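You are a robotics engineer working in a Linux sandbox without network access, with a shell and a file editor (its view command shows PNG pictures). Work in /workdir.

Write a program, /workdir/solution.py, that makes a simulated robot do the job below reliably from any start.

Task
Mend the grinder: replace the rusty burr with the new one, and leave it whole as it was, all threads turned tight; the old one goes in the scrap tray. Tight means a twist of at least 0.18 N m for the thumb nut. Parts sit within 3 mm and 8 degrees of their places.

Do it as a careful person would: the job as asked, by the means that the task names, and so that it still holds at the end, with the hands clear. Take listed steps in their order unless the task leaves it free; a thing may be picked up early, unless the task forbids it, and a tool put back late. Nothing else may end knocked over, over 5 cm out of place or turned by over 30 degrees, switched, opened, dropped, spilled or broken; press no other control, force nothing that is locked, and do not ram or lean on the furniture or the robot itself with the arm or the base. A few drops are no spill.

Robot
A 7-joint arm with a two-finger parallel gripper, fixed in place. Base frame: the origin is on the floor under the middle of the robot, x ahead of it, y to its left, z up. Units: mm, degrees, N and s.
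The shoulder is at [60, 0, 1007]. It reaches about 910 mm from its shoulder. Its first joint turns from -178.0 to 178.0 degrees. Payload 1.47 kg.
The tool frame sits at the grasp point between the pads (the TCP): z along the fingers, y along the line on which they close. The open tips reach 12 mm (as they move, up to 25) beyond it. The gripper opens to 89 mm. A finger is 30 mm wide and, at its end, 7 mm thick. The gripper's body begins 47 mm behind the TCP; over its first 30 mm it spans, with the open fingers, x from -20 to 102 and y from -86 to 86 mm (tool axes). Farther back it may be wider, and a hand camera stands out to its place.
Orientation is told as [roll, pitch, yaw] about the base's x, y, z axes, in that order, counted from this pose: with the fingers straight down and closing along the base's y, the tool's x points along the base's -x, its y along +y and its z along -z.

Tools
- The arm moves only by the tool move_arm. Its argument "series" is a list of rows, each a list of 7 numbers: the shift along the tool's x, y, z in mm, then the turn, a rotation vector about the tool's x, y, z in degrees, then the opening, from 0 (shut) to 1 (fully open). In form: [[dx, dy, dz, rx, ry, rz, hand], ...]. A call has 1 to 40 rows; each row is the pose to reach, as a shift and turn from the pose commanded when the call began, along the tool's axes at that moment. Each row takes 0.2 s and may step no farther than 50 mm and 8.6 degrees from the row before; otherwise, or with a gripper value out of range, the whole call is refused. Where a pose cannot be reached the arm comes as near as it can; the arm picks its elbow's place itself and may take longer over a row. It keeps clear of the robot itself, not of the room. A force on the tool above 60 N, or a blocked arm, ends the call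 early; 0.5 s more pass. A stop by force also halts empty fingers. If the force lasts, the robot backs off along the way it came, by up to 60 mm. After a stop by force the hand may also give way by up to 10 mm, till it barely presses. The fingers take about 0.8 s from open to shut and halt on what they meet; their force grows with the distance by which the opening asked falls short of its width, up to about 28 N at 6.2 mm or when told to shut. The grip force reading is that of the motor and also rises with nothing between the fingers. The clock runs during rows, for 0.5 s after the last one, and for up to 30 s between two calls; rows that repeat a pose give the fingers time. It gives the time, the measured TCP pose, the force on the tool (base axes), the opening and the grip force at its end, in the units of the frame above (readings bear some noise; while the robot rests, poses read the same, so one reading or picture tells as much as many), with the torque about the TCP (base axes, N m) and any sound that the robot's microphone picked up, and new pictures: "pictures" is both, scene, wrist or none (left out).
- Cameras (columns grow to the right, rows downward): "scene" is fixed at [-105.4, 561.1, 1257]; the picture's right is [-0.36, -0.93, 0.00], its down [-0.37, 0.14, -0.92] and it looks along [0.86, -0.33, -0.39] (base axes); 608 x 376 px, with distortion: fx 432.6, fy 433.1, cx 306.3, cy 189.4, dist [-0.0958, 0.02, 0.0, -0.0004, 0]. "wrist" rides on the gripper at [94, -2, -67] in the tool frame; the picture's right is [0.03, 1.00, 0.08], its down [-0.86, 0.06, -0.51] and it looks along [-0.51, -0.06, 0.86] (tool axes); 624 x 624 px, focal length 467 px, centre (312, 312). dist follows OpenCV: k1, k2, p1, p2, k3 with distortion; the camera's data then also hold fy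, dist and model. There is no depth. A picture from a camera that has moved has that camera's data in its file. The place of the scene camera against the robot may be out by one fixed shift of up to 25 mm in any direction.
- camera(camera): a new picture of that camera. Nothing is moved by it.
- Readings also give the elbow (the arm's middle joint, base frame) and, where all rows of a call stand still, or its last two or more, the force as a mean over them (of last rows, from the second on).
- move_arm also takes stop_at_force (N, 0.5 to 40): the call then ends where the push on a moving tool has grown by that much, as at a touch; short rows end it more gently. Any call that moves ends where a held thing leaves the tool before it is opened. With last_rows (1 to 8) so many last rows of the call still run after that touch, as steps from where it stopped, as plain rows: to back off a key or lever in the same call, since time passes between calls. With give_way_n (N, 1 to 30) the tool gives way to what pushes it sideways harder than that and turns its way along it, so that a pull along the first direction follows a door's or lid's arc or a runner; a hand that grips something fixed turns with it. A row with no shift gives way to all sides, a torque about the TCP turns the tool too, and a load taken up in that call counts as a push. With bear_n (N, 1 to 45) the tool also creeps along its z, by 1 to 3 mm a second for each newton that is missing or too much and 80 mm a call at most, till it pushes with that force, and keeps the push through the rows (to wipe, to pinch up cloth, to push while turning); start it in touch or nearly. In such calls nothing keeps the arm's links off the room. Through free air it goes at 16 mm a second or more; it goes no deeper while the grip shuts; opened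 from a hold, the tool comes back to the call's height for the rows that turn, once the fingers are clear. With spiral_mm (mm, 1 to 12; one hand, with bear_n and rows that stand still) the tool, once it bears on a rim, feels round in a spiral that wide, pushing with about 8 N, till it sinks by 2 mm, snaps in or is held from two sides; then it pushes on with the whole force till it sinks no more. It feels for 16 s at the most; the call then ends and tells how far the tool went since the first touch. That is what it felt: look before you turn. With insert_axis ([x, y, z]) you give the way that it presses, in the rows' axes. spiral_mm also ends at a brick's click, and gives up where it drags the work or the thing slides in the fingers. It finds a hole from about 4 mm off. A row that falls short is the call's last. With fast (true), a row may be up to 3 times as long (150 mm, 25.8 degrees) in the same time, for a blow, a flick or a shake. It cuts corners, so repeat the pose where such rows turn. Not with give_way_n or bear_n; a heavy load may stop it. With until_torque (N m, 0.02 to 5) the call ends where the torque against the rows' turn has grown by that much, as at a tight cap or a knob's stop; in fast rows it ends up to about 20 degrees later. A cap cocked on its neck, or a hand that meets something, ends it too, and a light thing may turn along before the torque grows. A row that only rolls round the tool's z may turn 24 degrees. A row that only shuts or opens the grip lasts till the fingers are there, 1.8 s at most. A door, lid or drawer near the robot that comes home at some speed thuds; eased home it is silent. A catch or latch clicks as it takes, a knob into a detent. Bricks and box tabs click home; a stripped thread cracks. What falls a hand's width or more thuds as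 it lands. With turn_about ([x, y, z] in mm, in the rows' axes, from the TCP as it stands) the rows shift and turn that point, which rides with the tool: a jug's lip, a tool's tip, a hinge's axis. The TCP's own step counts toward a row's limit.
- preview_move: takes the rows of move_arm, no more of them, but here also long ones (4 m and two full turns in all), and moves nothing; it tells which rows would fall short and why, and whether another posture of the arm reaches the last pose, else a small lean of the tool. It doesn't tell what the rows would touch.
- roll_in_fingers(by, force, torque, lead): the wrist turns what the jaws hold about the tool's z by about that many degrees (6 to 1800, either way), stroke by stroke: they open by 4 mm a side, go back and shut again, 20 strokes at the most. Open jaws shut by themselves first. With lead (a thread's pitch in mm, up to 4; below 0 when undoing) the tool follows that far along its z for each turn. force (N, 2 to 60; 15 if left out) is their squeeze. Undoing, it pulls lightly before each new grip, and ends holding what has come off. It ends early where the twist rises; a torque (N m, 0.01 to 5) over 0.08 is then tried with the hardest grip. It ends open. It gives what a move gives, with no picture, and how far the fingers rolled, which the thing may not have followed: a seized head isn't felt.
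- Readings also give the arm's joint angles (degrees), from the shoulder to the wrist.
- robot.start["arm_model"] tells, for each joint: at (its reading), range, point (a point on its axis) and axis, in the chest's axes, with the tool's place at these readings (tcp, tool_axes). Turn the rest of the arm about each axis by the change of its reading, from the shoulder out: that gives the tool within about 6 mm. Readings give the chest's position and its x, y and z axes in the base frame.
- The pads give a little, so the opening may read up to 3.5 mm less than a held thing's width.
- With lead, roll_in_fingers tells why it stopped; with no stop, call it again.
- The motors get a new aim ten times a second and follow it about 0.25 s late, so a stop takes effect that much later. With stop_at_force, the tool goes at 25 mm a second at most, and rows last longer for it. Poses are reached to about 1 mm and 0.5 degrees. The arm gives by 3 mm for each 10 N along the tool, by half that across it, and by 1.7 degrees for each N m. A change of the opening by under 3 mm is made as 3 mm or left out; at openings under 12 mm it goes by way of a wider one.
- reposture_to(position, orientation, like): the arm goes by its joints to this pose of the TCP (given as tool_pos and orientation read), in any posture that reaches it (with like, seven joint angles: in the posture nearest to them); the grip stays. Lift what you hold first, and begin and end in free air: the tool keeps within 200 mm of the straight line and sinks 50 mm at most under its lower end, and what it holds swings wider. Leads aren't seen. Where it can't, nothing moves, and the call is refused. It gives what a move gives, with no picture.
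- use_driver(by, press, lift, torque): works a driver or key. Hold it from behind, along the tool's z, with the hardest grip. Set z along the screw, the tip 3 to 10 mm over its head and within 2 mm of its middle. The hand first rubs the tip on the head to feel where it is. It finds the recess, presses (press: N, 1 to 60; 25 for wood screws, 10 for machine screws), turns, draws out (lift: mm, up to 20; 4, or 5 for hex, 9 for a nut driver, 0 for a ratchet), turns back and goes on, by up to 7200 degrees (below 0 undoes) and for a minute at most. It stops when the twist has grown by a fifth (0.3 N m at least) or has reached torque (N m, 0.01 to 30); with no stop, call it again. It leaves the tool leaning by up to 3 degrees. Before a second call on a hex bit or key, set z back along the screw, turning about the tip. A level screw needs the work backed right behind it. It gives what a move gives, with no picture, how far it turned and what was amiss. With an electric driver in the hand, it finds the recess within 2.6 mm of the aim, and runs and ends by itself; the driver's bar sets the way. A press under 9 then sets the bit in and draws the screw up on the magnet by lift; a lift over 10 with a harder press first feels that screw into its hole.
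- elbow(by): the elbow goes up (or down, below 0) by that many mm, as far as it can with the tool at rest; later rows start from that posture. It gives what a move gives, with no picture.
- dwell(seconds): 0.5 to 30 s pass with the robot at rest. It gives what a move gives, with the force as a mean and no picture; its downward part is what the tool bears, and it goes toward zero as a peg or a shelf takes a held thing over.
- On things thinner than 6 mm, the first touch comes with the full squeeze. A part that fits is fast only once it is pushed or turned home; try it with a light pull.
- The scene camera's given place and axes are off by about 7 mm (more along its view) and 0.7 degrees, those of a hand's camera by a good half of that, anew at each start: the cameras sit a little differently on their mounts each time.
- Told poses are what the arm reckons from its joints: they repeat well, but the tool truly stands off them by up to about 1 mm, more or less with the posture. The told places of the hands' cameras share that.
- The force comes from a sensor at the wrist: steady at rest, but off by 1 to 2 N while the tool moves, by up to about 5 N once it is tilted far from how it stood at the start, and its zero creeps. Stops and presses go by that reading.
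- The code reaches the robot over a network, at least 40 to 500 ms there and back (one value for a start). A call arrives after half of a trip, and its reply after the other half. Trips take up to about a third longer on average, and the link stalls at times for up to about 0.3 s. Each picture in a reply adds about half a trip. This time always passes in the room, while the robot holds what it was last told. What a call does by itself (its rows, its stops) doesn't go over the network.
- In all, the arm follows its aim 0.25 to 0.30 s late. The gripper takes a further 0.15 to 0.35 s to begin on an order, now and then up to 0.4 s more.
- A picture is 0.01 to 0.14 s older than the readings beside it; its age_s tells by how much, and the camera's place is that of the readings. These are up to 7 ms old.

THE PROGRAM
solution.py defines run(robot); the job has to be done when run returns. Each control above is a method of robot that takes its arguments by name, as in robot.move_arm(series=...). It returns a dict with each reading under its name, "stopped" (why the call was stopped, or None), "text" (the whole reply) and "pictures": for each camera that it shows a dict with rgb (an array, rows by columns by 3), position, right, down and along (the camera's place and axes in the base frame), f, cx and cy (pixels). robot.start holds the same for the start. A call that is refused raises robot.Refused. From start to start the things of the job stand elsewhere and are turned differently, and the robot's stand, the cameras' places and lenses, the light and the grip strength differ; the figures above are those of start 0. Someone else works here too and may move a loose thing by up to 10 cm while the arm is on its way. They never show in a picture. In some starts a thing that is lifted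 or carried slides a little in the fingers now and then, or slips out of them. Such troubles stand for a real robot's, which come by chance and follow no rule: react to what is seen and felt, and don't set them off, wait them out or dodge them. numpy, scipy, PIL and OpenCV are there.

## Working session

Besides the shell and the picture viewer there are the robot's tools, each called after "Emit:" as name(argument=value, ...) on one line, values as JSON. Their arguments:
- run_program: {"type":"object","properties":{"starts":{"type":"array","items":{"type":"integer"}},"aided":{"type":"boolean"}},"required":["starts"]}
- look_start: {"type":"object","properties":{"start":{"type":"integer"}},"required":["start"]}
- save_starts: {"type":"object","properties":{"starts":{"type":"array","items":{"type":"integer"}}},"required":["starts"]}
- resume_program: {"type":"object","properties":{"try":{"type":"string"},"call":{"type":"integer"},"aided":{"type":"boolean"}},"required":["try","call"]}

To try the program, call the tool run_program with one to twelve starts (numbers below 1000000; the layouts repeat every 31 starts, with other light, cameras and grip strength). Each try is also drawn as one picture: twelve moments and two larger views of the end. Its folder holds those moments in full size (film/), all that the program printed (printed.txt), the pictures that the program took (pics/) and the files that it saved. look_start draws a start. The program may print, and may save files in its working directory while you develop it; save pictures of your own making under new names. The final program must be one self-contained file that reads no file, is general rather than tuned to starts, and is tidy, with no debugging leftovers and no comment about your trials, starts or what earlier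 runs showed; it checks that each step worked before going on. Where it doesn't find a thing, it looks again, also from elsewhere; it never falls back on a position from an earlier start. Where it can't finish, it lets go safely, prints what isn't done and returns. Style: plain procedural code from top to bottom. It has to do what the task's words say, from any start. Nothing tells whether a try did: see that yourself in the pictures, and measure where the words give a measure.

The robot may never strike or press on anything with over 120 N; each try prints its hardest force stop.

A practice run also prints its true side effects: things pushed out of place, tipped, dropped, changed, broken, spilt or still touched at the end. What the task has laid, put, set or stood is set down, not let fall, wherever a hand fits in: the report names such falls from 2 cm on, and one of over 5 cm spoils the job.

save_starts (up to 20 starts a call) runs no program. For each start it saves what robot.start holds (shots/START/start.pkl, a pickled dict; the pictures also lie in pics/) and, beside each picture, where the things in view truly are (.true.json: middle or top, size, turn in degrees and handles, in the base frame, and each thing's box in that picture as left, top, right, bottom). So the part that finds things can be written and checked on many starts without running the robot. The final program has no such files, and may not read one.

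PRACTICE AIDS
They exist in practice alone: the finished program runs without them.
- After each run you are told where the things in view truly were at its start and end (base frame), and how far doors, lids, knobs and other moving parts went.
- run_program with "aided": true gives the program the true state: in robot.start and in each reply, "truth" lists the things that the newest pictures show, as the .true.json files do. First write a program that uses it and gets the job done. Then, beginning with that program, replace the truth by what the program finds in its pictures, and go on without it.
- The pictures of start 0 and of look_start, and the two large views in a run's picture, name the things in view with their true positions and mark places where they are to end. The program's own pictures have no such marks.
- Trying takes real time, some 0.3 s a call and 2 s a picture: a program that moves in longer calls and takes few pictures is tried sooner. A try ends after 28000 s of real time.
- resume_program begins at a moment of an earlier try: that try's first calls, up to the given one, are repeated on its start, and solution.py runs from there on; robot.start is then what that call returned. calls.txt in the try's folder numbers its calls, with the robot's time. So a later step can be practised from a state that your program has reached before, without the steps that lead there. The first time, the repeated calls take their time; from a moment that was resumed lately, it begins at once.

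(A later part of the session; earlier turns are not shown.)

```bash
cd /workdir && cat src/a_base.py src/b_shapes.py src/c_fit.py
```

```text
"""Mend the coffee grinder: strip its shaft, swap the burr and build it up again.

Units are mm, degrees and N. Poses are 4 x 4 matrices in the base frame. All things are found
by fitting their outlines to pictures of the wrist camera, which is first calibrated on the grinder.
"""
import cv2
import numpy as np
from scipy import ndimage
from scipy.spatial.transform import Rotation

SHOULDER = np.array([60.0, 0.0, 1007.0])
WRIST_BEHIND, WRIST_ASIDE, ARM_SPAN = 247.0, 76.0, 646.0
FULL_OPENING = 88.8
UP = np.array([0.0, 0.0, 1.0])
STROKE = 264.0
# The twists, in N m, to which the nut is tightened: the later ones serve where the pads slip.
TIGHT = (0.3, 0.25, 0.21)
TRAY_FLOOR, PLATE, SHAFT_TOP = 3.0, 79.0, 171.0
CELL = 3.0
CELLS = np.moveaxis(np.mgrid[-1000:1200:CELL, -1100:1100:CELL], 0, 2)

state = {}
poses = {}


class Setback(Exception):
    """A step did not work, but may be tried again."""


class Stuck(Exception):
    """The job cannot go on."""


# ---------------------------------------------------------------- geometry

def turn(vector):
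    return Rotation.from_rotvec(np.asarray(vector, float), degrees=True).as_matrix()


def turn_vector(axes):
    return Rotation.from_matrix(axes).as_rotvec(degrees=True)


def frame(place=(0, 0, 0), axes=None):
    pose = np.eye(4)
    pose[:3, 3] = place
    if axes is not None:
        pose[:3, :3] = axes
    return pose


def upright(place, yaw):
    return frame(place, turn(UP * yaw))


def shifted(pose, shift):
    return frame(pose[:3, 3] + shift, pose[:3, :3])


def turned_about(pose, pivot, vector):
    return frame(pivot, turn(vector)) @ frame(-pivot) @ pose


def apply(pose, points):
    return np.asarray(points, float) @ pose[:3, :3].T + pose[:3, 3]


def wrap(angle, period=360.0):
    return (angle + period / 2) % period - period / 2


def bearing(vector):
    return float(np.degrees(np.arctan2(vector[1], vector[0])))


def heading(angle):
    return np.array([np.cos(np.radians(angle)), np.sin(np.radians(angle)), 0.0])


def swing(direction):
    """The shortest turn that takes straight up to this direction."""
    axis = np.cross(UP, direction)
    sine = np.linalg.norm(axis)
    return axis * np.degrees(np.arctan2(sine, direction[2])) / max(sine, 1e-12)


def tilt_of(pose):
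    return float(np.degrees(np.arccos(np.clip(pose[2, 2], -1, 1))))


def apart(first, second):
    """The level distance between two poses."""
    return float(np.linalg.norm(first[:2, 3] - second[:2, 3]))


# ---------------------------------------------------------------- the things, at their nominal size

def lathe(*profile, x=0.0, y=0.0):
    angles = np.radians(np.arange(0, 360, 7.5))
    return np.vstack([np.c_[x + r * np.cos(angles), y + r * np.sin(angles), np.full(len(angles), z)]
                      for r, z in profile])


def box(xs, ys, zs):
    return np.array([[x, y, z] for x in xs for y in ys for z in zs], float)


def rod(start, end, radius):
    ball = lathe(*[(radius * np.cos(a), radius * np.sin(a)) for a in np.radians([-75, -40, 0, 40, 75])])[::4]
    return np.vstack([ball + start, ball + end])


def raised(shape, height):
    return [(corners + UP * height, cue, hides) for corners, cue, hides in shape]


# A shape is a list of convex pieces from the bottom up: (corners, the cue that marks its edge, whether it hides).
CRANK_ARM = [(9, 0.2, 3.7), (29.7, 8.6, 3.7), (53.1, -7.1, 3.7), (63.4, -6.8, 3.7), (80, 0, 3.7)]
SHAPES = {
    "grinder": [(box((-67, 67), (-67, 67), (0, 10)), None, True),
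                (box((-61.3, 61.3), (-61.3, 61.3), (75, 78)), "dark", True)]
    + [(lathe((3, 78), (2.2, 80), (0.5, 81), x=x, y=y), "brass", True) for x in (-51, 51) for y in (-51, 51)]
    + [(lathe((4.6, 80), (4.6, 156), (2.6, SHAFT_TOP)), None, True)],
    "shaft": [(lathe((4.6, 106), (4.6, 156), (2.6, SHAFT_TOP)), None, True)],
    "rusty burr": [(lathe((18.8, 0), (18.9, 9), (11.3, 26)), "rust", True)],
    "new burr": [(lathe((18.8, 0), (18.5, 9), (11.3, 26)), "any", True), (lathe((5.5, 0)), "dark", False),
                 (lathe((5.6, 26)), "any", False), (lathe((11.3, 26)), "any", False)],
    "hopper": [(lathe((25, 0), (25, 23)), "green", True), (lathe((25, 23), (47.8, 51.7)), "green", True),
               (lathe((42.9, 52.3)), "shade", False), (box((-41.3, 41.3), (-4, 4), (47.5, 52)), "not green", True),
               (lathe((11, 45), (11, 66)), "not green", True)],
    "crank": [(rod(a, b, 3.6), "dark", True) for a, b in zip(CRANK_ARM, CRANK_ARM[1:])]
    + [(rod(joint, joint, 3.8), None, True) for joint in CRANK_ARM[1:-1]]
    + [(lathe((11.1, 0), (11.1, 10)), "dark", True), (lathe((9.9, 0), (9.9, 10), x=85.8), "dark", True),
       (lathe((8.9, 10), (11.9, 23), (12.8, 35.7), (6.7, 42.7), x=85.8), "red", True)],
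    "thumb nut": [(lathe((9.2, 0), (13.2, 5.6), (13.2, 17.1), (4.6, 25.8)), "brass", True)],
    "tray": [(box((-61, 61), (-48, 48), (0, 24)), None, True)],
}
SHAPES["grinder with hopper"] = SHAPES["grinder"][:-1] + raised(SHAPES["hopper"][:3], 80)
SEATS = {"rusty burr": 80.0, "new burr": 80.0, "hopper": 80.0, "crank": 146.0, "thumb nut": 156.0}
# The patch of colour by which a thing is spotted: its middle on the thing, and its least and greatest size.
PATCHES = {"grinder": ((51, 51, 80), 4, 13), "rusty burr": ((0, 0, 9), 25, 55), "new burr": ((0, 0, 9), 28, 62),
           "hopper": ((0, 0, 45), 75, 120), "crank": ((86, 0, 28), 18, 45), "thumb nut": ((0, 0, 12), 18, 38)}
YAW_STEPS = {"grinder": 15, "crank": 15, "hopper": 24}
# The turns by which a part may lie tipped over.
TIPPED = {"rusty burr": [(0, 108, 0), (0, 180, 0)], "new burr": [(0, 108, 0), (0, 180, 0)],
          "hopper": [(0, 67, 0)], "crank": [(86, 0, 0), (-86, 0, 0)], "thumb nut": [(0, 90, 0), (0, 135, 0)]}
# The share of its outline that has to show for a thing to count as seen.
SURE = {"grinder": 0.5, "rusty burr": 0.55, "new burr": 0.35, "hopper": 0.45, "crank": 0.4, "thumb nut": 0.5}


# ---------------------------------------------------------------- fitting shapes to pictures

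def fingertip(width):
    """How far the tips reach beyond the TCP at this opening."""
    return float(np.interp(width, [0, 22, 40, 53, 71, 89], [24.6, 25.3, 24.2, 22.5, 18.5, 12.3]))


def finger_pieces(width):
    tip, pieces = fingertip(width), []
    for side in (-1, 1):
        pad, back, knuckle, link = side * (width / 2 + np.array([0, 7.5, 15, 42]))
        pieces.append(box((-15, 15), (pad, back), (tip, tip - 40)))
        pieces.append(box((-15, 15), (pad, knuckle), (tip - 17, tip - 50)))
        pieces.append(np.vstack([box((-17, 17), (pad, knuckle + side * 3), (tip - 38,)),
                                 box((-17, 17), (side * 5, link), (-55,))]))
    return pieces


def surfaces(colour):
    """Masks of the bare bench, of paper, of other grey things, and of the rough grey of steel."""
    sharp, soft = colour.mean(2), cv2.GaussianBlur(colour, (0, 0), 2)
    light = soft.mean(2) + 0.02
    tint = np.ptp(soft, axis=2) / light
    rough = cv2.GaussianBlur(np.abs(sharp - cv2.GaussianBlur(sharp, (0, 0), 3)), (0, 0), 2) / light
    grey = (tint < 0.2) & (light > 0.5)
    rough -= 1.3 * np.median(np.append(rough[grey], 0.005))
    labels, _ = ndimage.label(ndimage.binary_opening(grey & (rough < 0.011), iterations=3))
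    bare = labels == 1 + np.argmax(np.bincount(labels.ravel(), minlength=2)[1:])
    coloured = ndimage.binary_opening(tint > 0.3, iterations=4)
    return {"bare": bare, "paper": (labels > 0) & ~bare & (light > 1.1), "grey": ~bare & ~coloured,
            "steel": (rough > 0.018) & ~ndimage.binary_dilation(coloured, iterations=8)}


def make_view(picture, tool, width):
    """Turn a wrist picture into maps of the cues that tell the things apart, with the bench top as grey."""
    rgb = cv2.GaussianBlur(np.asarray(picture["rgb"], np.float32), (0, 0), 0.7)
    sample = rgb[::6, ::6].reshape(-1, 3)
    balanced = sample / state["grey"]
    plain = (balanced.min(1) > 0.75 * balanced.max(1)) & (balanced.mean(1) > 0.55)
    if plain.mean() > 0.05:
        state["grey"] = np.median(sample[plain], axis=0)
    colour = (rgb / state["grey"]).astype(np.float32)
    r, g, b = np.moveaxis(colour, 2, 0)
    green = np.clip((np.minimum(g, 1.5 * b) - r) / (g + r + 0.12), 0, 0.3)
    cues = {"dark": -np.minimum(np.maximum(r, g), 1.2), "shade": -2 * g, "any": (r + g + b) / 2,
            "green": 2 * green, "not green": -2 * green,
            "brass": np.clip((np.minimum(g, 1.1 * r) - b) / (g + b + 0.12), 0, 0.5) * 1.5,
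            "red": np.clip((r - g) / (r + g + 0.12), 0, 0.35) * 2,
            "rust": np.clip((r - g) / (r + g + 0.6), 0, 0.15) * 4}
    axes = Rotation.from_matrix(np.column_stack([picture["right"], picture["down"], picture["along"]])).as_matrix()
    return {"colour": colour, "cues": cues, **surfaces(colour), "told": frame(picture["position"], axes),
            "f": np.array([picture["f"], picture.get("fy", picture["f"])]), "tool": tool, "width": width,
            "centre": np.array([picture["cx"], picture["cy"]]) - 0.5, "size": rgb.shape[:2]}


def eye_of(view):
    return view["told"] @ state["mount"]


def project(view, points, mount=None):
    eye = eye_of(view) if mount is None else view["told"] @ mount
    local = (points - eye[:3, 3]) @ eye[:3, :3]
    return view["centre"] + view["f"] * local[..., :2] / np.maximum(local[..., 2:], 5.0)


def point_at(view, pixels, height):
    """Where the rays through pixels meet the level plane at this height."""
    eye = eye_of(view)
    rays = ((np.asarray(pixels) - view["centre"]) / view["f"]) @ eye[:3, :2].T + eye[:3, 2]
    return eye[:3, 3] + rays * (height - eye[2, 3]) / rays[..., 2:]


def read(image, pixels):
    pixels = pixels.astype(np.float32)
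    return cv2.remap(image, pixels[..., 0], pixels[..., 1], cv2.INTER_LINEAR, borderMode=cv2.BORDER_REPLICATE)


def cover(mask, pixels, margin):
    hull = cv2.convexHull(np.round(np.clip(pixels, -5000, 5000)).astype(np.int32))
    cv2.fillConvexPoly(mask, hull, 1)
    if margin:
        cv2.polylines(mask, [hull], True, 1, 2 * margin)


def corners_of(name, pose):
    return [apply(pose, corners * state["scale"]) for corners, _, hides in SHAPES[name] if hides]


def foot_of(name, pose):
    return min(corners[:, 2].min() for corners in corners_of(name, pose))


def hidden_by(view, others):
    """The pixels that the fingers and some other things, given by name and pose, cover."""
    mask = np.zeros(view["size"], np.uint8)
    for corners in finger_pieces(view["width"]):
        cover(mask, project(view, apply(view["tool"], corners)), 3 if state["calibrated"] else 20)
    for name, pose in others.items():
        for corners in corners_of(name, pose):
            cover(mask, project(view, corners), 5)
    return mask


def outline(view, name, pose, hidden):
    """The visible edges of a thing: for each piece its cue, and points in the thing's frame, pixels and normals."""
    hidden, edges = hidden.copy(), []
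    eye_level = (np.linalg.inv(pose) @ eye_of(view))[2, 3] / state["scale"]
    for corners, cue, hides in reversed(SHAPES[name]):
        pixels = project(view, apply(pose, corners * state["scale"]))
        if cue and (hides or corners[0, 2] <= max(eye_level, 0)):
            order = cv2.convexHull(pixels.astype(np.float32), returnPoints=False)[:, 0]
            order = np.append(order, order[0])
            sides = np.diff(pixels[order], axis=0)
            lengths = np.linalg.norm(sides, axis=1) + 1e-9
            run = np.append(0, np.cumsum(lengths))
            marks = np.arange(1.5, run[-1], 3.0)
            side = np.searchsorted(run, marks) - 1
            points = np.column_stack([np.interp(marks, run, corners[order, k]) for k in range(3)])
            spots = project(view, apply(pose, points * state["scale"]))
            normals = sides[side][:, ::-1] * [1, -1] / lengths[side, None]
            seen = np.all((spots > 4) & (spots < np.array(view["size"][::-1]) - 5), axis=1)
            seen[seen] = hidden[tuple(np.round(spots[seen]).astype(int).T[::-1])] == 0
            if seen.any():
                edges.append((cue, points[seen], spots[seen], normals[seen]))
        if hides:
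            cover(hidden, pixels, 2)
    return edges


def match_edges(view, name, pose, hidden, reach):
    """Search across the outline for the picture's edges: points, matched pixels, normals, offsets, success."""
    steps, found = np.arange(-reach - 2, reach + 2.01, 0.5), []
    for cue, points, spots, normals in outline(view, name, pose, hidden):
        profile = read(view["cues"][cue], spots[:, None] + steps[None, :, None] * normals[:, None])
        profile = ndimage.gaussian_filter1d(profile, 1.2, axis=1, mode="nearest")
        drop = profile[:, :-6] - profile[:, 6:]
        drop = np.abs(drop) if cue == "any" else drop
        best = 1 + np.argmax(drop[:, 1:-1] * (1 - 0.4 * (steps[4:-4] / reach) ** 2), axis=1)
        before, peak, after = (drop[np.arange(len(best)), best + k] for k in (-1, 0, 1))
        bend = np.minimum(before - 2 * peak + after, -1e-6)
        offsets = steps[3:-3][best] + 0.5 * np.clip((before - after) / (2 * bend), -1.5, 1.5)
        found.append((points, spots + normals * offsets[:, None], normals, offsets, peak > 0.07))
    if not found:
        return np.zeros((0, 3)), np.zeros((0, 2)), np.zeros((0, 2)), np.zeros(0), np.zeros(0, bool)
    return tuple(np.concatenate(column) for column in zip(*found))


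def fit(name, guess, views, slack, others=None, reaches=(12, 6, 3), scale_slack=0.0, mount_slack=(0,) * 6):
    """Refine a thing's pose on its edges; return it and the share of its outline that the pictures bear out.

    slack says how far the guess may be off: along and about the base's axes, with 0 for what is known.
    The common scale of the parts and the camera's mount are refined too where they are given slack.
    """
    spread = np.array([*slack, scale_slack, *mount_slack], float)
    free = np.flatnonzero(spread)
    scale, mount, values = state["scale"], state["mount"], np.zeros(len(free))
    masks = [hidden_by(view, others or {}) for view in views]

    def unpack(values):
        change = np.zeros(len(spread))
        change[free] = values * spread[free]
        return (frame(guess[:3, 3] + change[:3], turn(change[3:6]) @ guess[:3, :3]),
                scale * (1 + change[6]), mount @ frame(change[7:10], turn(change[10:])))

    def misses(values, matches):
        pose, size, eye = unpack(values)
        return np.concatenate([((project(view, apply(pose, points * size), eye) - targets) * normals).sum(1)[good]
                               for view, (points, targets, normals, _, good) in zip(views, matches)])

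    pose = guess
    for reach in reaches:
        matches = [match_edges(view, name, pose, mask, reach) for view, mask in zip(views, masks)]
        for _ in range(4):
            miss = misses(values, matches)
            slopes = np.column_stack([(misses(values + step, matches) - miss) / 1e-3
                                      for step in 1e-3 * np.eye(len(free))])
            weighted = slopes.T / (1 + (miss / (0.25 * reach)) ** 2) / 4
            values = values - np.linalg.solve(weighted @ slopes + np.eye(len(free)), weighted @ miss + values)
        pose, state["scale"], state["mount"] = unpack(values)
    total = sum(len(match[0]) for match in matches)
    allowed = max(1.3, 0.8 * views[-1]["f"][0] / np.linalg.norm(eye_of(views[-1])[:3, 3] - pose[:3, 3]))
    return pose, float(np.sum(np.abs(misses(values, matches)) < allowed)) / max(total, 35)
```

```bash
cd /workdir && cat src/d_move.py src/e_find.py
```

```text
# ---------------------------------------------------------------- moving the arm

def hand_at(place, twist=0.0, lean=(0, 0, 0)):
    """A tool pose. With no twist and no lean the fingers point down and the camera is on the far side."""
    yaw = bearing(place - SHOULDER) + twist
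    return frame(place, turn(lean) @ turn(UP * yaw) @ np.diag([1.0, -1.0, -1.0]))


def twist_of(tool):
    ahead = turn(-swing(-tool[:3, 2])) @ tool[:3, 0]
    return wrap(bearing(ahead) - bearing(tool[:3, 3] - SHOULDER))


def stretch(tool):
    """How far the wrist is from the shoulder."""
    wrist = tool[:3, 3] - WRIST_BEHIND * tool[:3, 2] - SHOULDER
    along = wrist @ tool[:3, 2]
    return float(np.hypot(along, np.sqrt(wrist @ wrist - along ** 2) - WRIST_ASIDE))


def within_reach(tool):
    """Lean the tool about its tips as far as the arm needs to get there."""
    pivot, axis = apply(tool, (0, 0, 22)), heading(bearing(tool[:3, 3] - SHOULDER) - 90)
    for _ in range(100):
        if stretch(tool) <= ARM_SPAN:
            break
        tool = turned_about(tool, pivot, 0.4 * axis)
    return tool


def note(reply):
    """Keep the readings of a reply, and notice when the held part is gone."""
    axes = Rotation.from_euler("xyz", reply["orientation"], degrees=True).as_matrix() @ np.diag([-1.0, 1.0, -1.0])
    state.update(tool=frame(reply["tool_pos"], axes), width=reply["gripper_width"], reply=reply)
    name = state["held"]
    if name:
        poses[name] = state["tool"] @ state["hold"]
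        if "left the tool" in str(reply["stopped"]) or state["width"] < 4:
            state["held"] = None
            raise Setback(f"the {name} slipped out of the fingers")
    return reply


def send_rows(robot, rows, **options):
    series = [[*map(float, row), state["opening"] / FULL_OPENING] for row in rows]
    try:
        return note(robot.move_arm(series=series, **options))
    except robot.Refused as refusal:
        raise Setback(f"a move was refused: {refusal}") from refusal


def send(robot, path, **options):
    steps = [np.linalg.inv(state["tool"]) @ pose for pose in path]
    return send_rows(robot, [[*step[:3, 3], *turn_vector(step[:3, :3])] for step in steps], **options)


def set_opening(robot, opening):
    state["opening"] = float(min(opening, FULL_OPENING))
    send(robot, [state["tool"]] * 2)


def swept(start, target):
    """How far the tool turns about the upright on its course from one pose to another."""
    round_the_base = wrap(bearing(target[:3, 3] - SHOULDER) - bearing(start[:3, 3] - SHOULDER))
    return abs(twist_of(target) - twist_of(start) + round_the_base)


def course(start, target, pace):
    """Tool poses from start to target, a row apart, that never twist through the wrist's dead angle."""
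    ends = [np.concatenate([tool[:3, 3], [twist_of(tool)], swing(-tool[:3, 2])]) for tool in (start, target)]
    change = ends[1] - ends[0]
    angle = np.hypot(swept(start, target), np.linalg.norm(change[4:]))
    count = int(np.ceil(1.35 * max(np.linalg.norm(change[:3]) / pace, angle / 8)))
    while True:
        shares = np.linspace(0, 1, max(count, 1) + 1)[1:]
        shares -= 0.055 * np.sin(2 * np.pi * shares)
        path = [within_reach(hand_at(row[:3], row[3], row[4:])) for row in ends[0] + shares[:, None] * change]
        steps = [np.linalg.inv(a) @ b for a, b in zip([start] + path, path)]
        if all(np.linalg.norm(step[:3, 3]) < 49 and np.linalg.norm(turn_vector(step[:3, :3])) < 8.4 for step in steps):
            return path
        if count > 200:
            raise Setback("there is no smooth way to a pose")
        count += 2


def glide(robot, target, pace, **options):
    """Go straight for a pose, in as many calls as it takes; return why the arm stopped early, if it did."""
    for _ in range(8):
        path = course(state["tool"], target, pace)
        turns = [np.linalg.norm(turn_vector(state["tool"][:3, :3].T @ pose[:3, :3])) for pose in path]
        count = next((k for k, angle in enumerate(turns) if k == 40 or angle > 160), len(path))
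        stopped = send(robot, path[:count], **options)["stopped"]
        if stopped or count == len(path):
            return stopped
    return "the arm does not get on"


def unwind(robot, target):
    """Go to a pose by the joints, into the plain posture with the elbow up; tell whether that was possible."""
    angles = Rotation.from_matrix(target[:3, :3] @ np.diag([-1.0, 1.0, -1.0])).as_euler("xyz", degrees=True)
    like = [bearing(target[:3, 3] - SHOULDER), 10, 0, 80, 0, 70, -twist_of(target)]
    try:
        note(robot.reposture_to(position=target[:3, 3].tolist(), orientation=angles.tolist(), like=like))
    except robot.Refused:
        return False
    return True


def miss(target):
    """How far the tips are from where this pose wants them, with a degree counted as a millimetre."""
    step = np.linalg.inv(state["tool"]) @ within_reach(target)
    return max(np.linalg.norm(apply(step, (0, 0, 25)) - (0, 0, 25)), np.linalg.norm(turn_vector(step[:3, :3])))


def move(robot, target, within=2.5):
    """Move through free air and check the arrival."""
    for _ in range(3):
        if miss(target) <= within:
            return
        stopped = glide(robot, target, 32 if state["held"] else 45)
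        if stopped:
            raise Setback(f"the arm was stopped: {stopped}")
    if miss(target) > 6:
        state["cramped"] = True
        raise Setback("the arm fell short of a pose")


def feel(robot, target, force, pace=4.0):
    """Creep toward a pose; tell whether the tool met this force on the way."""
    return bool(glide(robot, target, pace, stop_at_force=force))


def cells_of(points):
    return np.clip(np.round((points[:, :2] - CELLS[0, 0]) / CELL), 0, len(CELLS) - 1).astype(np.int32)


def relief(margin, without=()):
    """A map of the height that clears all things on the bench by this margin."""
    pieces = [corners for name, pose in poses.items() if name != state["held"] and name not in without
              for corners in corners_of(name, pose)]
    heights = np.zeros(CELLS.shape[:2], np.float32)
    for corners in sorted(pieces, key=lambda corners: corners[:, 2].max()):
        cv2.fillConvexPoly(heights, cv2.convexHull(cells_of(corners)[:, ::-1].copy()), corners[:, 2].max())
    disc = cv2.getStructuringElement(cv2.MORPH_ELLIPSE, (2 * round(margin / CELL) + 1,) * 2)
    return cv2.dilate(np.maximum(heights, state["paper"]), disc) + margin


def hand_points(width):
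    """Points all over the wrist, the hand and what it holds, in the tool's frame."""
    pieces = finger_pieces(width) + [box((70, 122), (-45, 45), (-48, -100))]
    points = [a + share * (b - a) for corners in pieces for k, a in enumerate(corners) for b in corners[k:]
              for share in (0.33, 0.67)]
    wrist = lathe((42, -75), *[(58, -z) for z in range(100, 300, 30)])[::3]
    held = corners_of(state["held"], state["hold"]) if state["held"] else []
    return np.vstack([points, wrist, *[corners[::3] for corners in held]])


def want_of_room(points, heights):
    """How far these points would have to rise to be above a relief."""
    return max(float(np.max(heights[tuple(cells_of(points).T)] - points[:, 2])), 0.0)


def cleared(tool, width, margin=12):
    """This tool pose, raised till the hand and what it holds clear all things by a margin."""
    return shifted(tool, UP * want_of_room(apply(tool, hand_points(width)), relief(margin)))


def straighten(robot):
    """Rise well clear of all things and take the plain posture there."""
    place = np.append(state["tool"][:2, 3], max(state["tool"][2, 3], state["bench"] + 340))
    glide(robot, frame(place, state["tool"][:3, :3]), 32)
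    reach = np.linalg.norm((place - SHOULDER)[:2])
    unwind(robot, hand_at(place + (np.clip(reach, 450, 590) - reach) * heading(bearing(place - SHOULDER))))
    state["cramped"] = False


def travel(robot, target, within=2.5):
    """Move to a pose, over whatever stands in the way. A held part is carried low wherever there is room."""
    joints = state["reply"]["joint angles"]
    askew = abs(joints[2]) > 70 and not state["held"]
    if state["cramped"] or askew or joints[5] < 8 and target[:3, 2] @ state["tool"][:3, 2] < 0.97:
        straighten(robot)
    start, points, heights = state["tool"], hand_points(state["width"]), relief(12)
    path = course(start, target, 15)
    wants = [want_of_room(apply(pose, points), heights) for pose in path]
    if max(wants) > 0 and (apart(start, target) > 8 or abs(twist_of(start) - twist_of(target)) > 8):
        top = max(pose[2, 3] + want for pose, want in zip(path, wants) if want > 0)
        ends = [start, target]
        if state["held"]:
            low, wide = min(start[2, 3], target[2, 3]) + 10, relief(45)
            level = [start] + [shifted(pose, UP * (low - pose[2, 3])) for pose in path[:-1]] + [target]
            near = [k for k, pose in enumerate(level) if want_of_room(apply(pose, points), wide) > 0] or [0]
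            ends = [level[max(near[0] - 1, 0)], level[min(near[-1] + 1, len(path))]]
        for pose in (ends[0], *(shifted(end, UP * max(top - end[2, 3], 0.0)) for end in ends), ends[1]):
            move(robot, pose, 5)
    move(robot, target, within)


# ---------------------------------------------------------------- finding things

def take_view(robot):
    reply = send(robot, [state["tool"]], pictures="wrist")
    return make_view(reply["pictures"]["wrist"], state["tool"], state["width"])


def looking_down(place, distance):
    """The tool pose from which the camera looks straight down on a place."""
    outward = heading(bearing(place - SHOULDER))
    eye = frame(place + UP * distance, np.column_stack([np.cross(outward, UP), -outward, -UP]))
    return eye @ np.linalg.inv(state["bracket"] @ state["mount"])


def look_down(robot, place, distance):
    """A picture of a place from above, past whatever the hand holds."""
    if state["held"]:
        place = place - 0.25 * distance * heading(bearing(place - SHOULDER))
    travel(robot, cleared(looking_down(place, distance), state["width"], 20))
    return take_view(robot)


def sweep(robot):
    """Pictures from above of all that the arm can reach, but for the place of the scene camera's stand."""
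    stand = frame(robot.start["pictures"]["scene"]["position"])
    for radius, angles in ((550, (10, 40, 70)), (720, (70, 45, 20, -5)), (550, (-20, -50, -80, 100, 130))):
        for angle in angles:
            tool = within_reach(looking_down(SHOULDER + radius * heading(angle), 280))
            if apart(tool, stand) > 240 and unwind(robot, tool):
                yield take_view(robot)


def lumps(view):
    """A mask of the grey things that are as thick as a burr, but for those known to be something else."""
    known = hidden_by(view, {name: pose for name, pose in poses.items() if name != "new burr"})
    size = round(14 + 22 * view["f"][0] / (eye_of(view)[2, 3] - state["bench"]))
    disc = cv2.getStructuringElement(cv2.MORPH_ELLIPSE, (size, size))
    grey = ndimage.binary_fill_holes(view["grey"]) & (known == 0)
    return cv2.erode(cv2.morphologyEx(grey.astype(np.uint8), cv2.MORPH_OPEN, disc), None, iterations=3) > 0


def patches(view, name):
    """The outlines, in pixels, of the patches of a picture that have this thing's colour."""
    cues = view["cues"]
    brass = (cues["brass"] > 0.28) & (cues["red"] > 0.08) & (cues["red"] < 0.9 * cues["brass"])
    masks = {"tray": view["steel"], "thumb nut": brass, "grinder": brass, "hopper": cues["green"] > 0.2,
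             "rusty burr": cues["red"] > 0.25, "crank": (cues["red"] > 0.35) & (cues["brass"] < 0.35)}
    mask = masks[name] if name in masks else lumps(view)
    mask = cv2.medianBlur((mask & (hidden_by(view, {}) == 0)).astype(np.uint8), 3)
    mask = cv2.morphologyEx(mask, cv2.MORPH_CLOSE, np.ones((7, 7), np.uint8))
    contours, _ = cv2.findContours(mask, cv2.RETR_LIST, cv2.CHAIN_APPROX_NONE)
    return [contour[:, 0].astype(np.float32) for contour in contours if cv2.contourArea(contour, True) < -10
            and (name == "hopper" or 2 < contour.min() and np.all(contour < np.array(view["size"][::-1]) - 3))]


def bare_round(view, contour):
    """The share of bare bench in a ring round a patch."""
    inner, outer = np.zeros((2, *view["size"]), np.uint8)
    cover(inner, contour, 10)
    cover(outer, contour, 20)
    return float(np.mean(view["bare"][outer > inner]))


def floor_at(place):
    """The height of what a loose part would lie on here: the grinder's plate, the tray or the bench."""
    for name, half, height in (("grinder", (61, 61), PLATE), ("tray", (57, 44), TRAY_FLOOR)):
        if name in poses and np.all(np.abs(apply(np.linalg.inv(poses[name]), place)[:2]) / state["scale"] < half):
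            return state["bench"] + height * state["scale"]
    return state["bench"]


def seat_of(name, yaw):
    return upright(poses["grinder"][:3, 3] + UP * SEATS[name] * state["scale"], yaw)


def on_shaft(pose):
    return apart(pose, poses["grinder"]) < 6 and tilt_of(pose) < 20 and pose[2, 3] > state["bench"] + 50


def stacked():
    """The parts that sit on the shaft."""
    return [name for name in SEATS if name in poses and name != state["held"] and on_shaft(poses[name])]


def above(name, pose):
    """The other things that may hide this one from the camera."""
    others = {other: place for other, place in poses.items() if other != name and place[2, 3] > pose[2, 3] + 10}
    return {**others, "shaft": poses["grinder"]} if "burr" in name else others


def refit(name, guess, views, doubt):
    """Fit a resting thing that may be off the guess by about this many millimetres."""
    threaded = name in SEATS and on_shaft(guess)
    if threaded:
        tilt = 5 if name == "crank" else 0
        slack = (0.3, 0.3, doubt, tilt, tilt, 4 * doubt)
    elif tilt_of(guess) > 20:
        slack = (doubt, doubt, 1, 6, 6, 4 * doubt)
    else:
        slack = (doubt, doubt, name == "hopper", 0, 0, 4 * doubt)
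    distance = np.linalg.norm(eye_of(views[-1])[:3, 3] - guess[:3, 3])
    reach = max(6, round(doubt * views[-1]["f"][0] / distance))
    pose, quality = fit(name, guess, views, slack, above(name, guess), (reach, max(reach // 2, 4), 3))
    if not threaded:
        pose[2, 3] += foot_of(name, guess) - foot_of(name, pose)
    return pose, quality


def guesses(name, view):
    """Poses in which a thing may rest, given the patches of its colour."""
    anchor, least, most = (np.array(value) * state["scale"] for value in PATCHES[name])
    if name in SEATS and ("burr" not in name or set(stacked()) <= {name}):
        for gap in (0, 9):
            yield from (shifted(seat_of(name, yaw), UP * gap) for yaw in range(0, 360, YAW_STEPS.get(name, 360)))
    for contour in patches(view, name):
        for floor in state["bench"] + np.array([0, TRAY_FLOOR, PLATE] if name in SEATS else [0]) * state["scale"]:
            patch = point_at(view, contour, floor + anchor[2])[:, :2].astype(np.float32)
            middle, radius = cv2.minEnclosingCircle(patch)
            middle = np.array([*middle, floor + anchor[2]])
            if not least < 2 * radius < most or cv2.contourArea(patch) < 1.2 * radius ** 2:
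                continue
            if any(np.linalg.norm(apply(poses[other], PATCHES[other][0]) - middle) < 25
                   for other in SEATS if other != name and other in poses and not on_shaft(poses[other])):
                continue
            amid_bench = floor > state["bench"] or bare_round(view, contour) > 0.25
            if name in SEATS and not (floor_at(middle) == floor and amid_bench):
                continue
            for tipping in [] if name in SEATS and on_shaft(frame(middle)) else [(0, 0, 0)] + TIPPED.get(name, []):
                for yaw in range(0, 360, YAW_STEPS.get(name, 30 if any(tipping) else 360)):
                    pose = frame(axes=turn(UP * yaw) @ turn(tipping))
                    pose[2, 3] = floor - foot_of(name, pose)
                    mark = apply(pose, anchor)
                    yield shifted(pose, point_at(view, project(view, middle), mark[2]) - mark)


def keep(name, pose):
    """Store a pose, turned as before where that looks the same. The grinder takes along what sits on its shaft."""
    if name in ("grinder", "hopper") and tilt_of(pose) < 20:
        yaw = bearing(poses[name][:3, 0])
        pose = upright(pose[:3, 3], yaw + wrap(bearing(pose[:3, 0]) - yaw, 90 if name == "grinder" else 180))
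    if name == "grinder":
        for part in stacked():
            poses[part] = pose @ np.linalg.inv(poses[name]) @ poses[part]
    poses[name] = pose


def spot_tray(view):
    for contour in patches(view, "tray"):
        rim = point_at(view, contour, state["bench"] + 22)[:, :2].astype(np.float32)
        middle, sides, yaw = cv2.minAreaRect(rim)
        if 80 < min(sides) < 135 and 108 < max(sides) < 168 and bare_round(view, contour) > 0.55:
            poses["tray"] = upright((*middle, state["bench"]), yaw + 90 * (sides[1] > sides[0]))
            return True
    return False


def spot(name, *views):
    """Search whole pictures for a thing; keep its pose and tell whether it was there."""
    if name == "tray":
        return any(spot_tray(view) for view in views)
    best, top = None, SURE[name]
    for view in views:
        for guess in guesses(name, view):
            pose, quality = refit(name, guess, [view], 7)
            if tilt_of(pose) > 20:
                quality -= 0.25 if name == "new burr" else 0.08
            if quality > top:
                best, top = pose, quality
    if best is not None:
        keep(name, best)
    return best is not None


def track(name, view, doubt=3.0):
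    """Tell whether a thing is still about where it was, and refine its pose."""
    if name == "tray":
        return spot_tray(view)
    pose, quality = refit(name, poses[name], [view], doubt)
    found = quality >= SURE[name] and apart(pose, poses[name]) < 3 * doubt
    if found:
        keep(name, pose)
    return found


def middle_of(name):
    corners = np.vstack(corners_of(name, poses[name]))
    return (corners.min(0) + corners.max(0)) / 2


def lookouts(robot, name):
    """Pictures in which to search for a thing: round its last place, then of the whole bench."""
    if name in poses:
        place = np.append(middle_of(name)[:2], state["bench"])
        yield look_down(robot, place, 420)
        for angle in (90, 180, 270, 0):
            yield look_down(robot, place + 130 * heading(bearing(place - SHOULDER) + angle), 420)
    yield from sweep(robot)


def search(robot, name):
    """Find a thing anew, and confirm it from straight above."""
    for view in lookouts(robot, name):
        if spot(name, view):
            place = middle_of(name)
            if spot(name, look_down(robot, place, 280)) and np.linalg.norm(middle_of(name) - place) < 110:
                return
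    raise Stuck(f"the {name} is nowhere to be seen")


def inspect(robot, name, twist=0.0, doubt=3.0):
    """Take a close look at a thing; tell whether it was where it was expected, and else find it."""
    if name in SEATS and on_shaft(poses[name]):
        travel(robot, hand_at(poses["grinder"][:3, 3] + UP * (190 * state["scale"] + 42), twist))
        view = take_view(robot)
        if not track("grinder", view):
            search(robot, "grinder")
            return False
    else:
        view = look_down(robot, middle_of(name), 280 if name == "tray" else 170)
    if track(name, view, doubt):
        return True
    if not spot(name, view):
        search(robot, name)
    return False


# ---------------------------------------------------------------- the first look round

def spot_grinder(view):
    """The grinder's rough pose from a single picture, with the hopper's size as the measure of its distance."""
    fits = []
    for contour in patches(view, "hopper"):
        middle, radius = cv2.minEnclosingCircle(contour)
        depth = 48 * view["f"][0] / radius
        if 200 < depth < 900:
            rim = apply(eye_of(view), np.append((middle - view["centre"]) / view["f"], 1) * depth)
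            fits += [fit("grinder with hopper", upright(rim - UP * 131, yaw), [view], (20, 20, 30, 0, 0, 20),
                         reaches=(20, 10, 5, 3)) for yaw in (0, 30, 60)]
    pose, quality = max(fits, key=lambda found: found[1], default=(None, 0.0))
    return pose if quality > 0.62 else None


def calibrate(robot, pose):
    """Measure the grinder's pose and size and the camera's mount together, from several sides."""
    views, whole = [], "grinder with hopper"
    state.update(mount=np.eye(4), scale=1.0, calibrated=False)
    for distance, twist in ((450, None), (370, None), (255, 0), (245, 110), (240, -110)):
        place = pose[:3, 3]
        move(robot, looking_down(place, distance) if twist is None else hand_at(place + UP * distance, twist))
        views.append(take_view(robot))
        pose, quality = fit(whole, pose, views, (15, 15, 30, 0, 0, 5), None, (30, 16, 8, 4),
                            0.04, (3, 3, 3, 0.4, 0.4, 0.4))
        if fit(whole, pose, views[-1:], (1, 1, 1, 0, 0, 1))[1] < 0.45:
            return None
    state.update(calibrated=True, bench=pose[2, 3])
    poses["grinder"] = pose
    poses["thumb nut"] = seat_of("thumb nut", 0)
    poses["crank"], _ = max((refit("crank", seat_of("crank", yaw), views[:2], 7) for yaw in range(0, 360, 15)),
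                            key=lambda found: found[1])
    pose, quality = fit(whole, pose, views, (10, 10, 10, 0, 0, 5), above("grinder", pose), (5, 3, 3),
                        0.03, (5, 5, 5, 0.6, 0.6, 0.6))
    poses["grinder"], state["bench"] = pose, pose[2, 3]
    poses["hopper"], _ = max((refit("hopper", seat_of("hopper", yaw), views, 2) for yaw in range(0, 180, 10)),
                             key=lambda found: found[1])
    poses["thumb nut"], _ = refit("thumb nut", seat_of("thumb nut", 0), views, 3)
    poses["rusty burr"] = seat_of("rusty burr", 0)
    for name in ("hopper", "crank"):
        yaw = bearing(poses[name][:3, 0]) - bearing(pose[:3, 0])
        state["yaws"][name] = yaw - wrap(yaw, 90) * (abs(wrap(yaw, 90)) < 12)
    return views if quality > 0.7 else None


def chart(views):
    """Map the bare bench, and note where paper stands."""
    cells = np.dstack([CELLS, np.full(CELLS.shape[:2], state["bench"])])
    bare, paper = np.zeros((2, *CELLS.shape[:2]), bool)
    for view in views:
        pixels = project(view, cells)
        inside = np.all((pixels > 4) & (pixels < np.array(view["size"][::-1]) - 5), axis=2)
        bare |= inside & (read(view["bare"].astype(np.float32), pixels) > 0.5)
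        paper |= inside & (read(view["paper"].astype(np.float32), pixels) > 0.5)
    state["bare"] = ndimage.binary_closing(bare, iterations=3)
    paper &= ~state["bare"] & (np.linalg.norm(CELLS - poses["tray"][:2, 3], axis=2) > 90)
    heights = np.minimum(2 * CELL * ndimage.distance_transform_edt(~state["bare"]), 200)
    state["paper"] = np.float32(ndimage.binary_dilation(paper, iterations=6) * (state["bench"] + 30 + heights))


def survey(robot):
    """Find the grinder, the new burr, the tray and the free room on the bench."""
    views, close = [], None
    for view in sweep(robot):
        views.append(view)
        if len(views) >= 3:
            rough = (spot_grinder(seen) for seen in (views if len(views) == 3 else views[-1:]))
            close = next(filter(None, (calibrate(robot, pose) for pose in rough if pose is not None)), None)
            if close:
                break
    if not close:
        raise Setback("the grinder is nowhere to be seen")
    views += close[:2]
    for name in ("tray", "new burr"):
        if not spot(name, *views):
            search(robot, name)
    chart(views)
```

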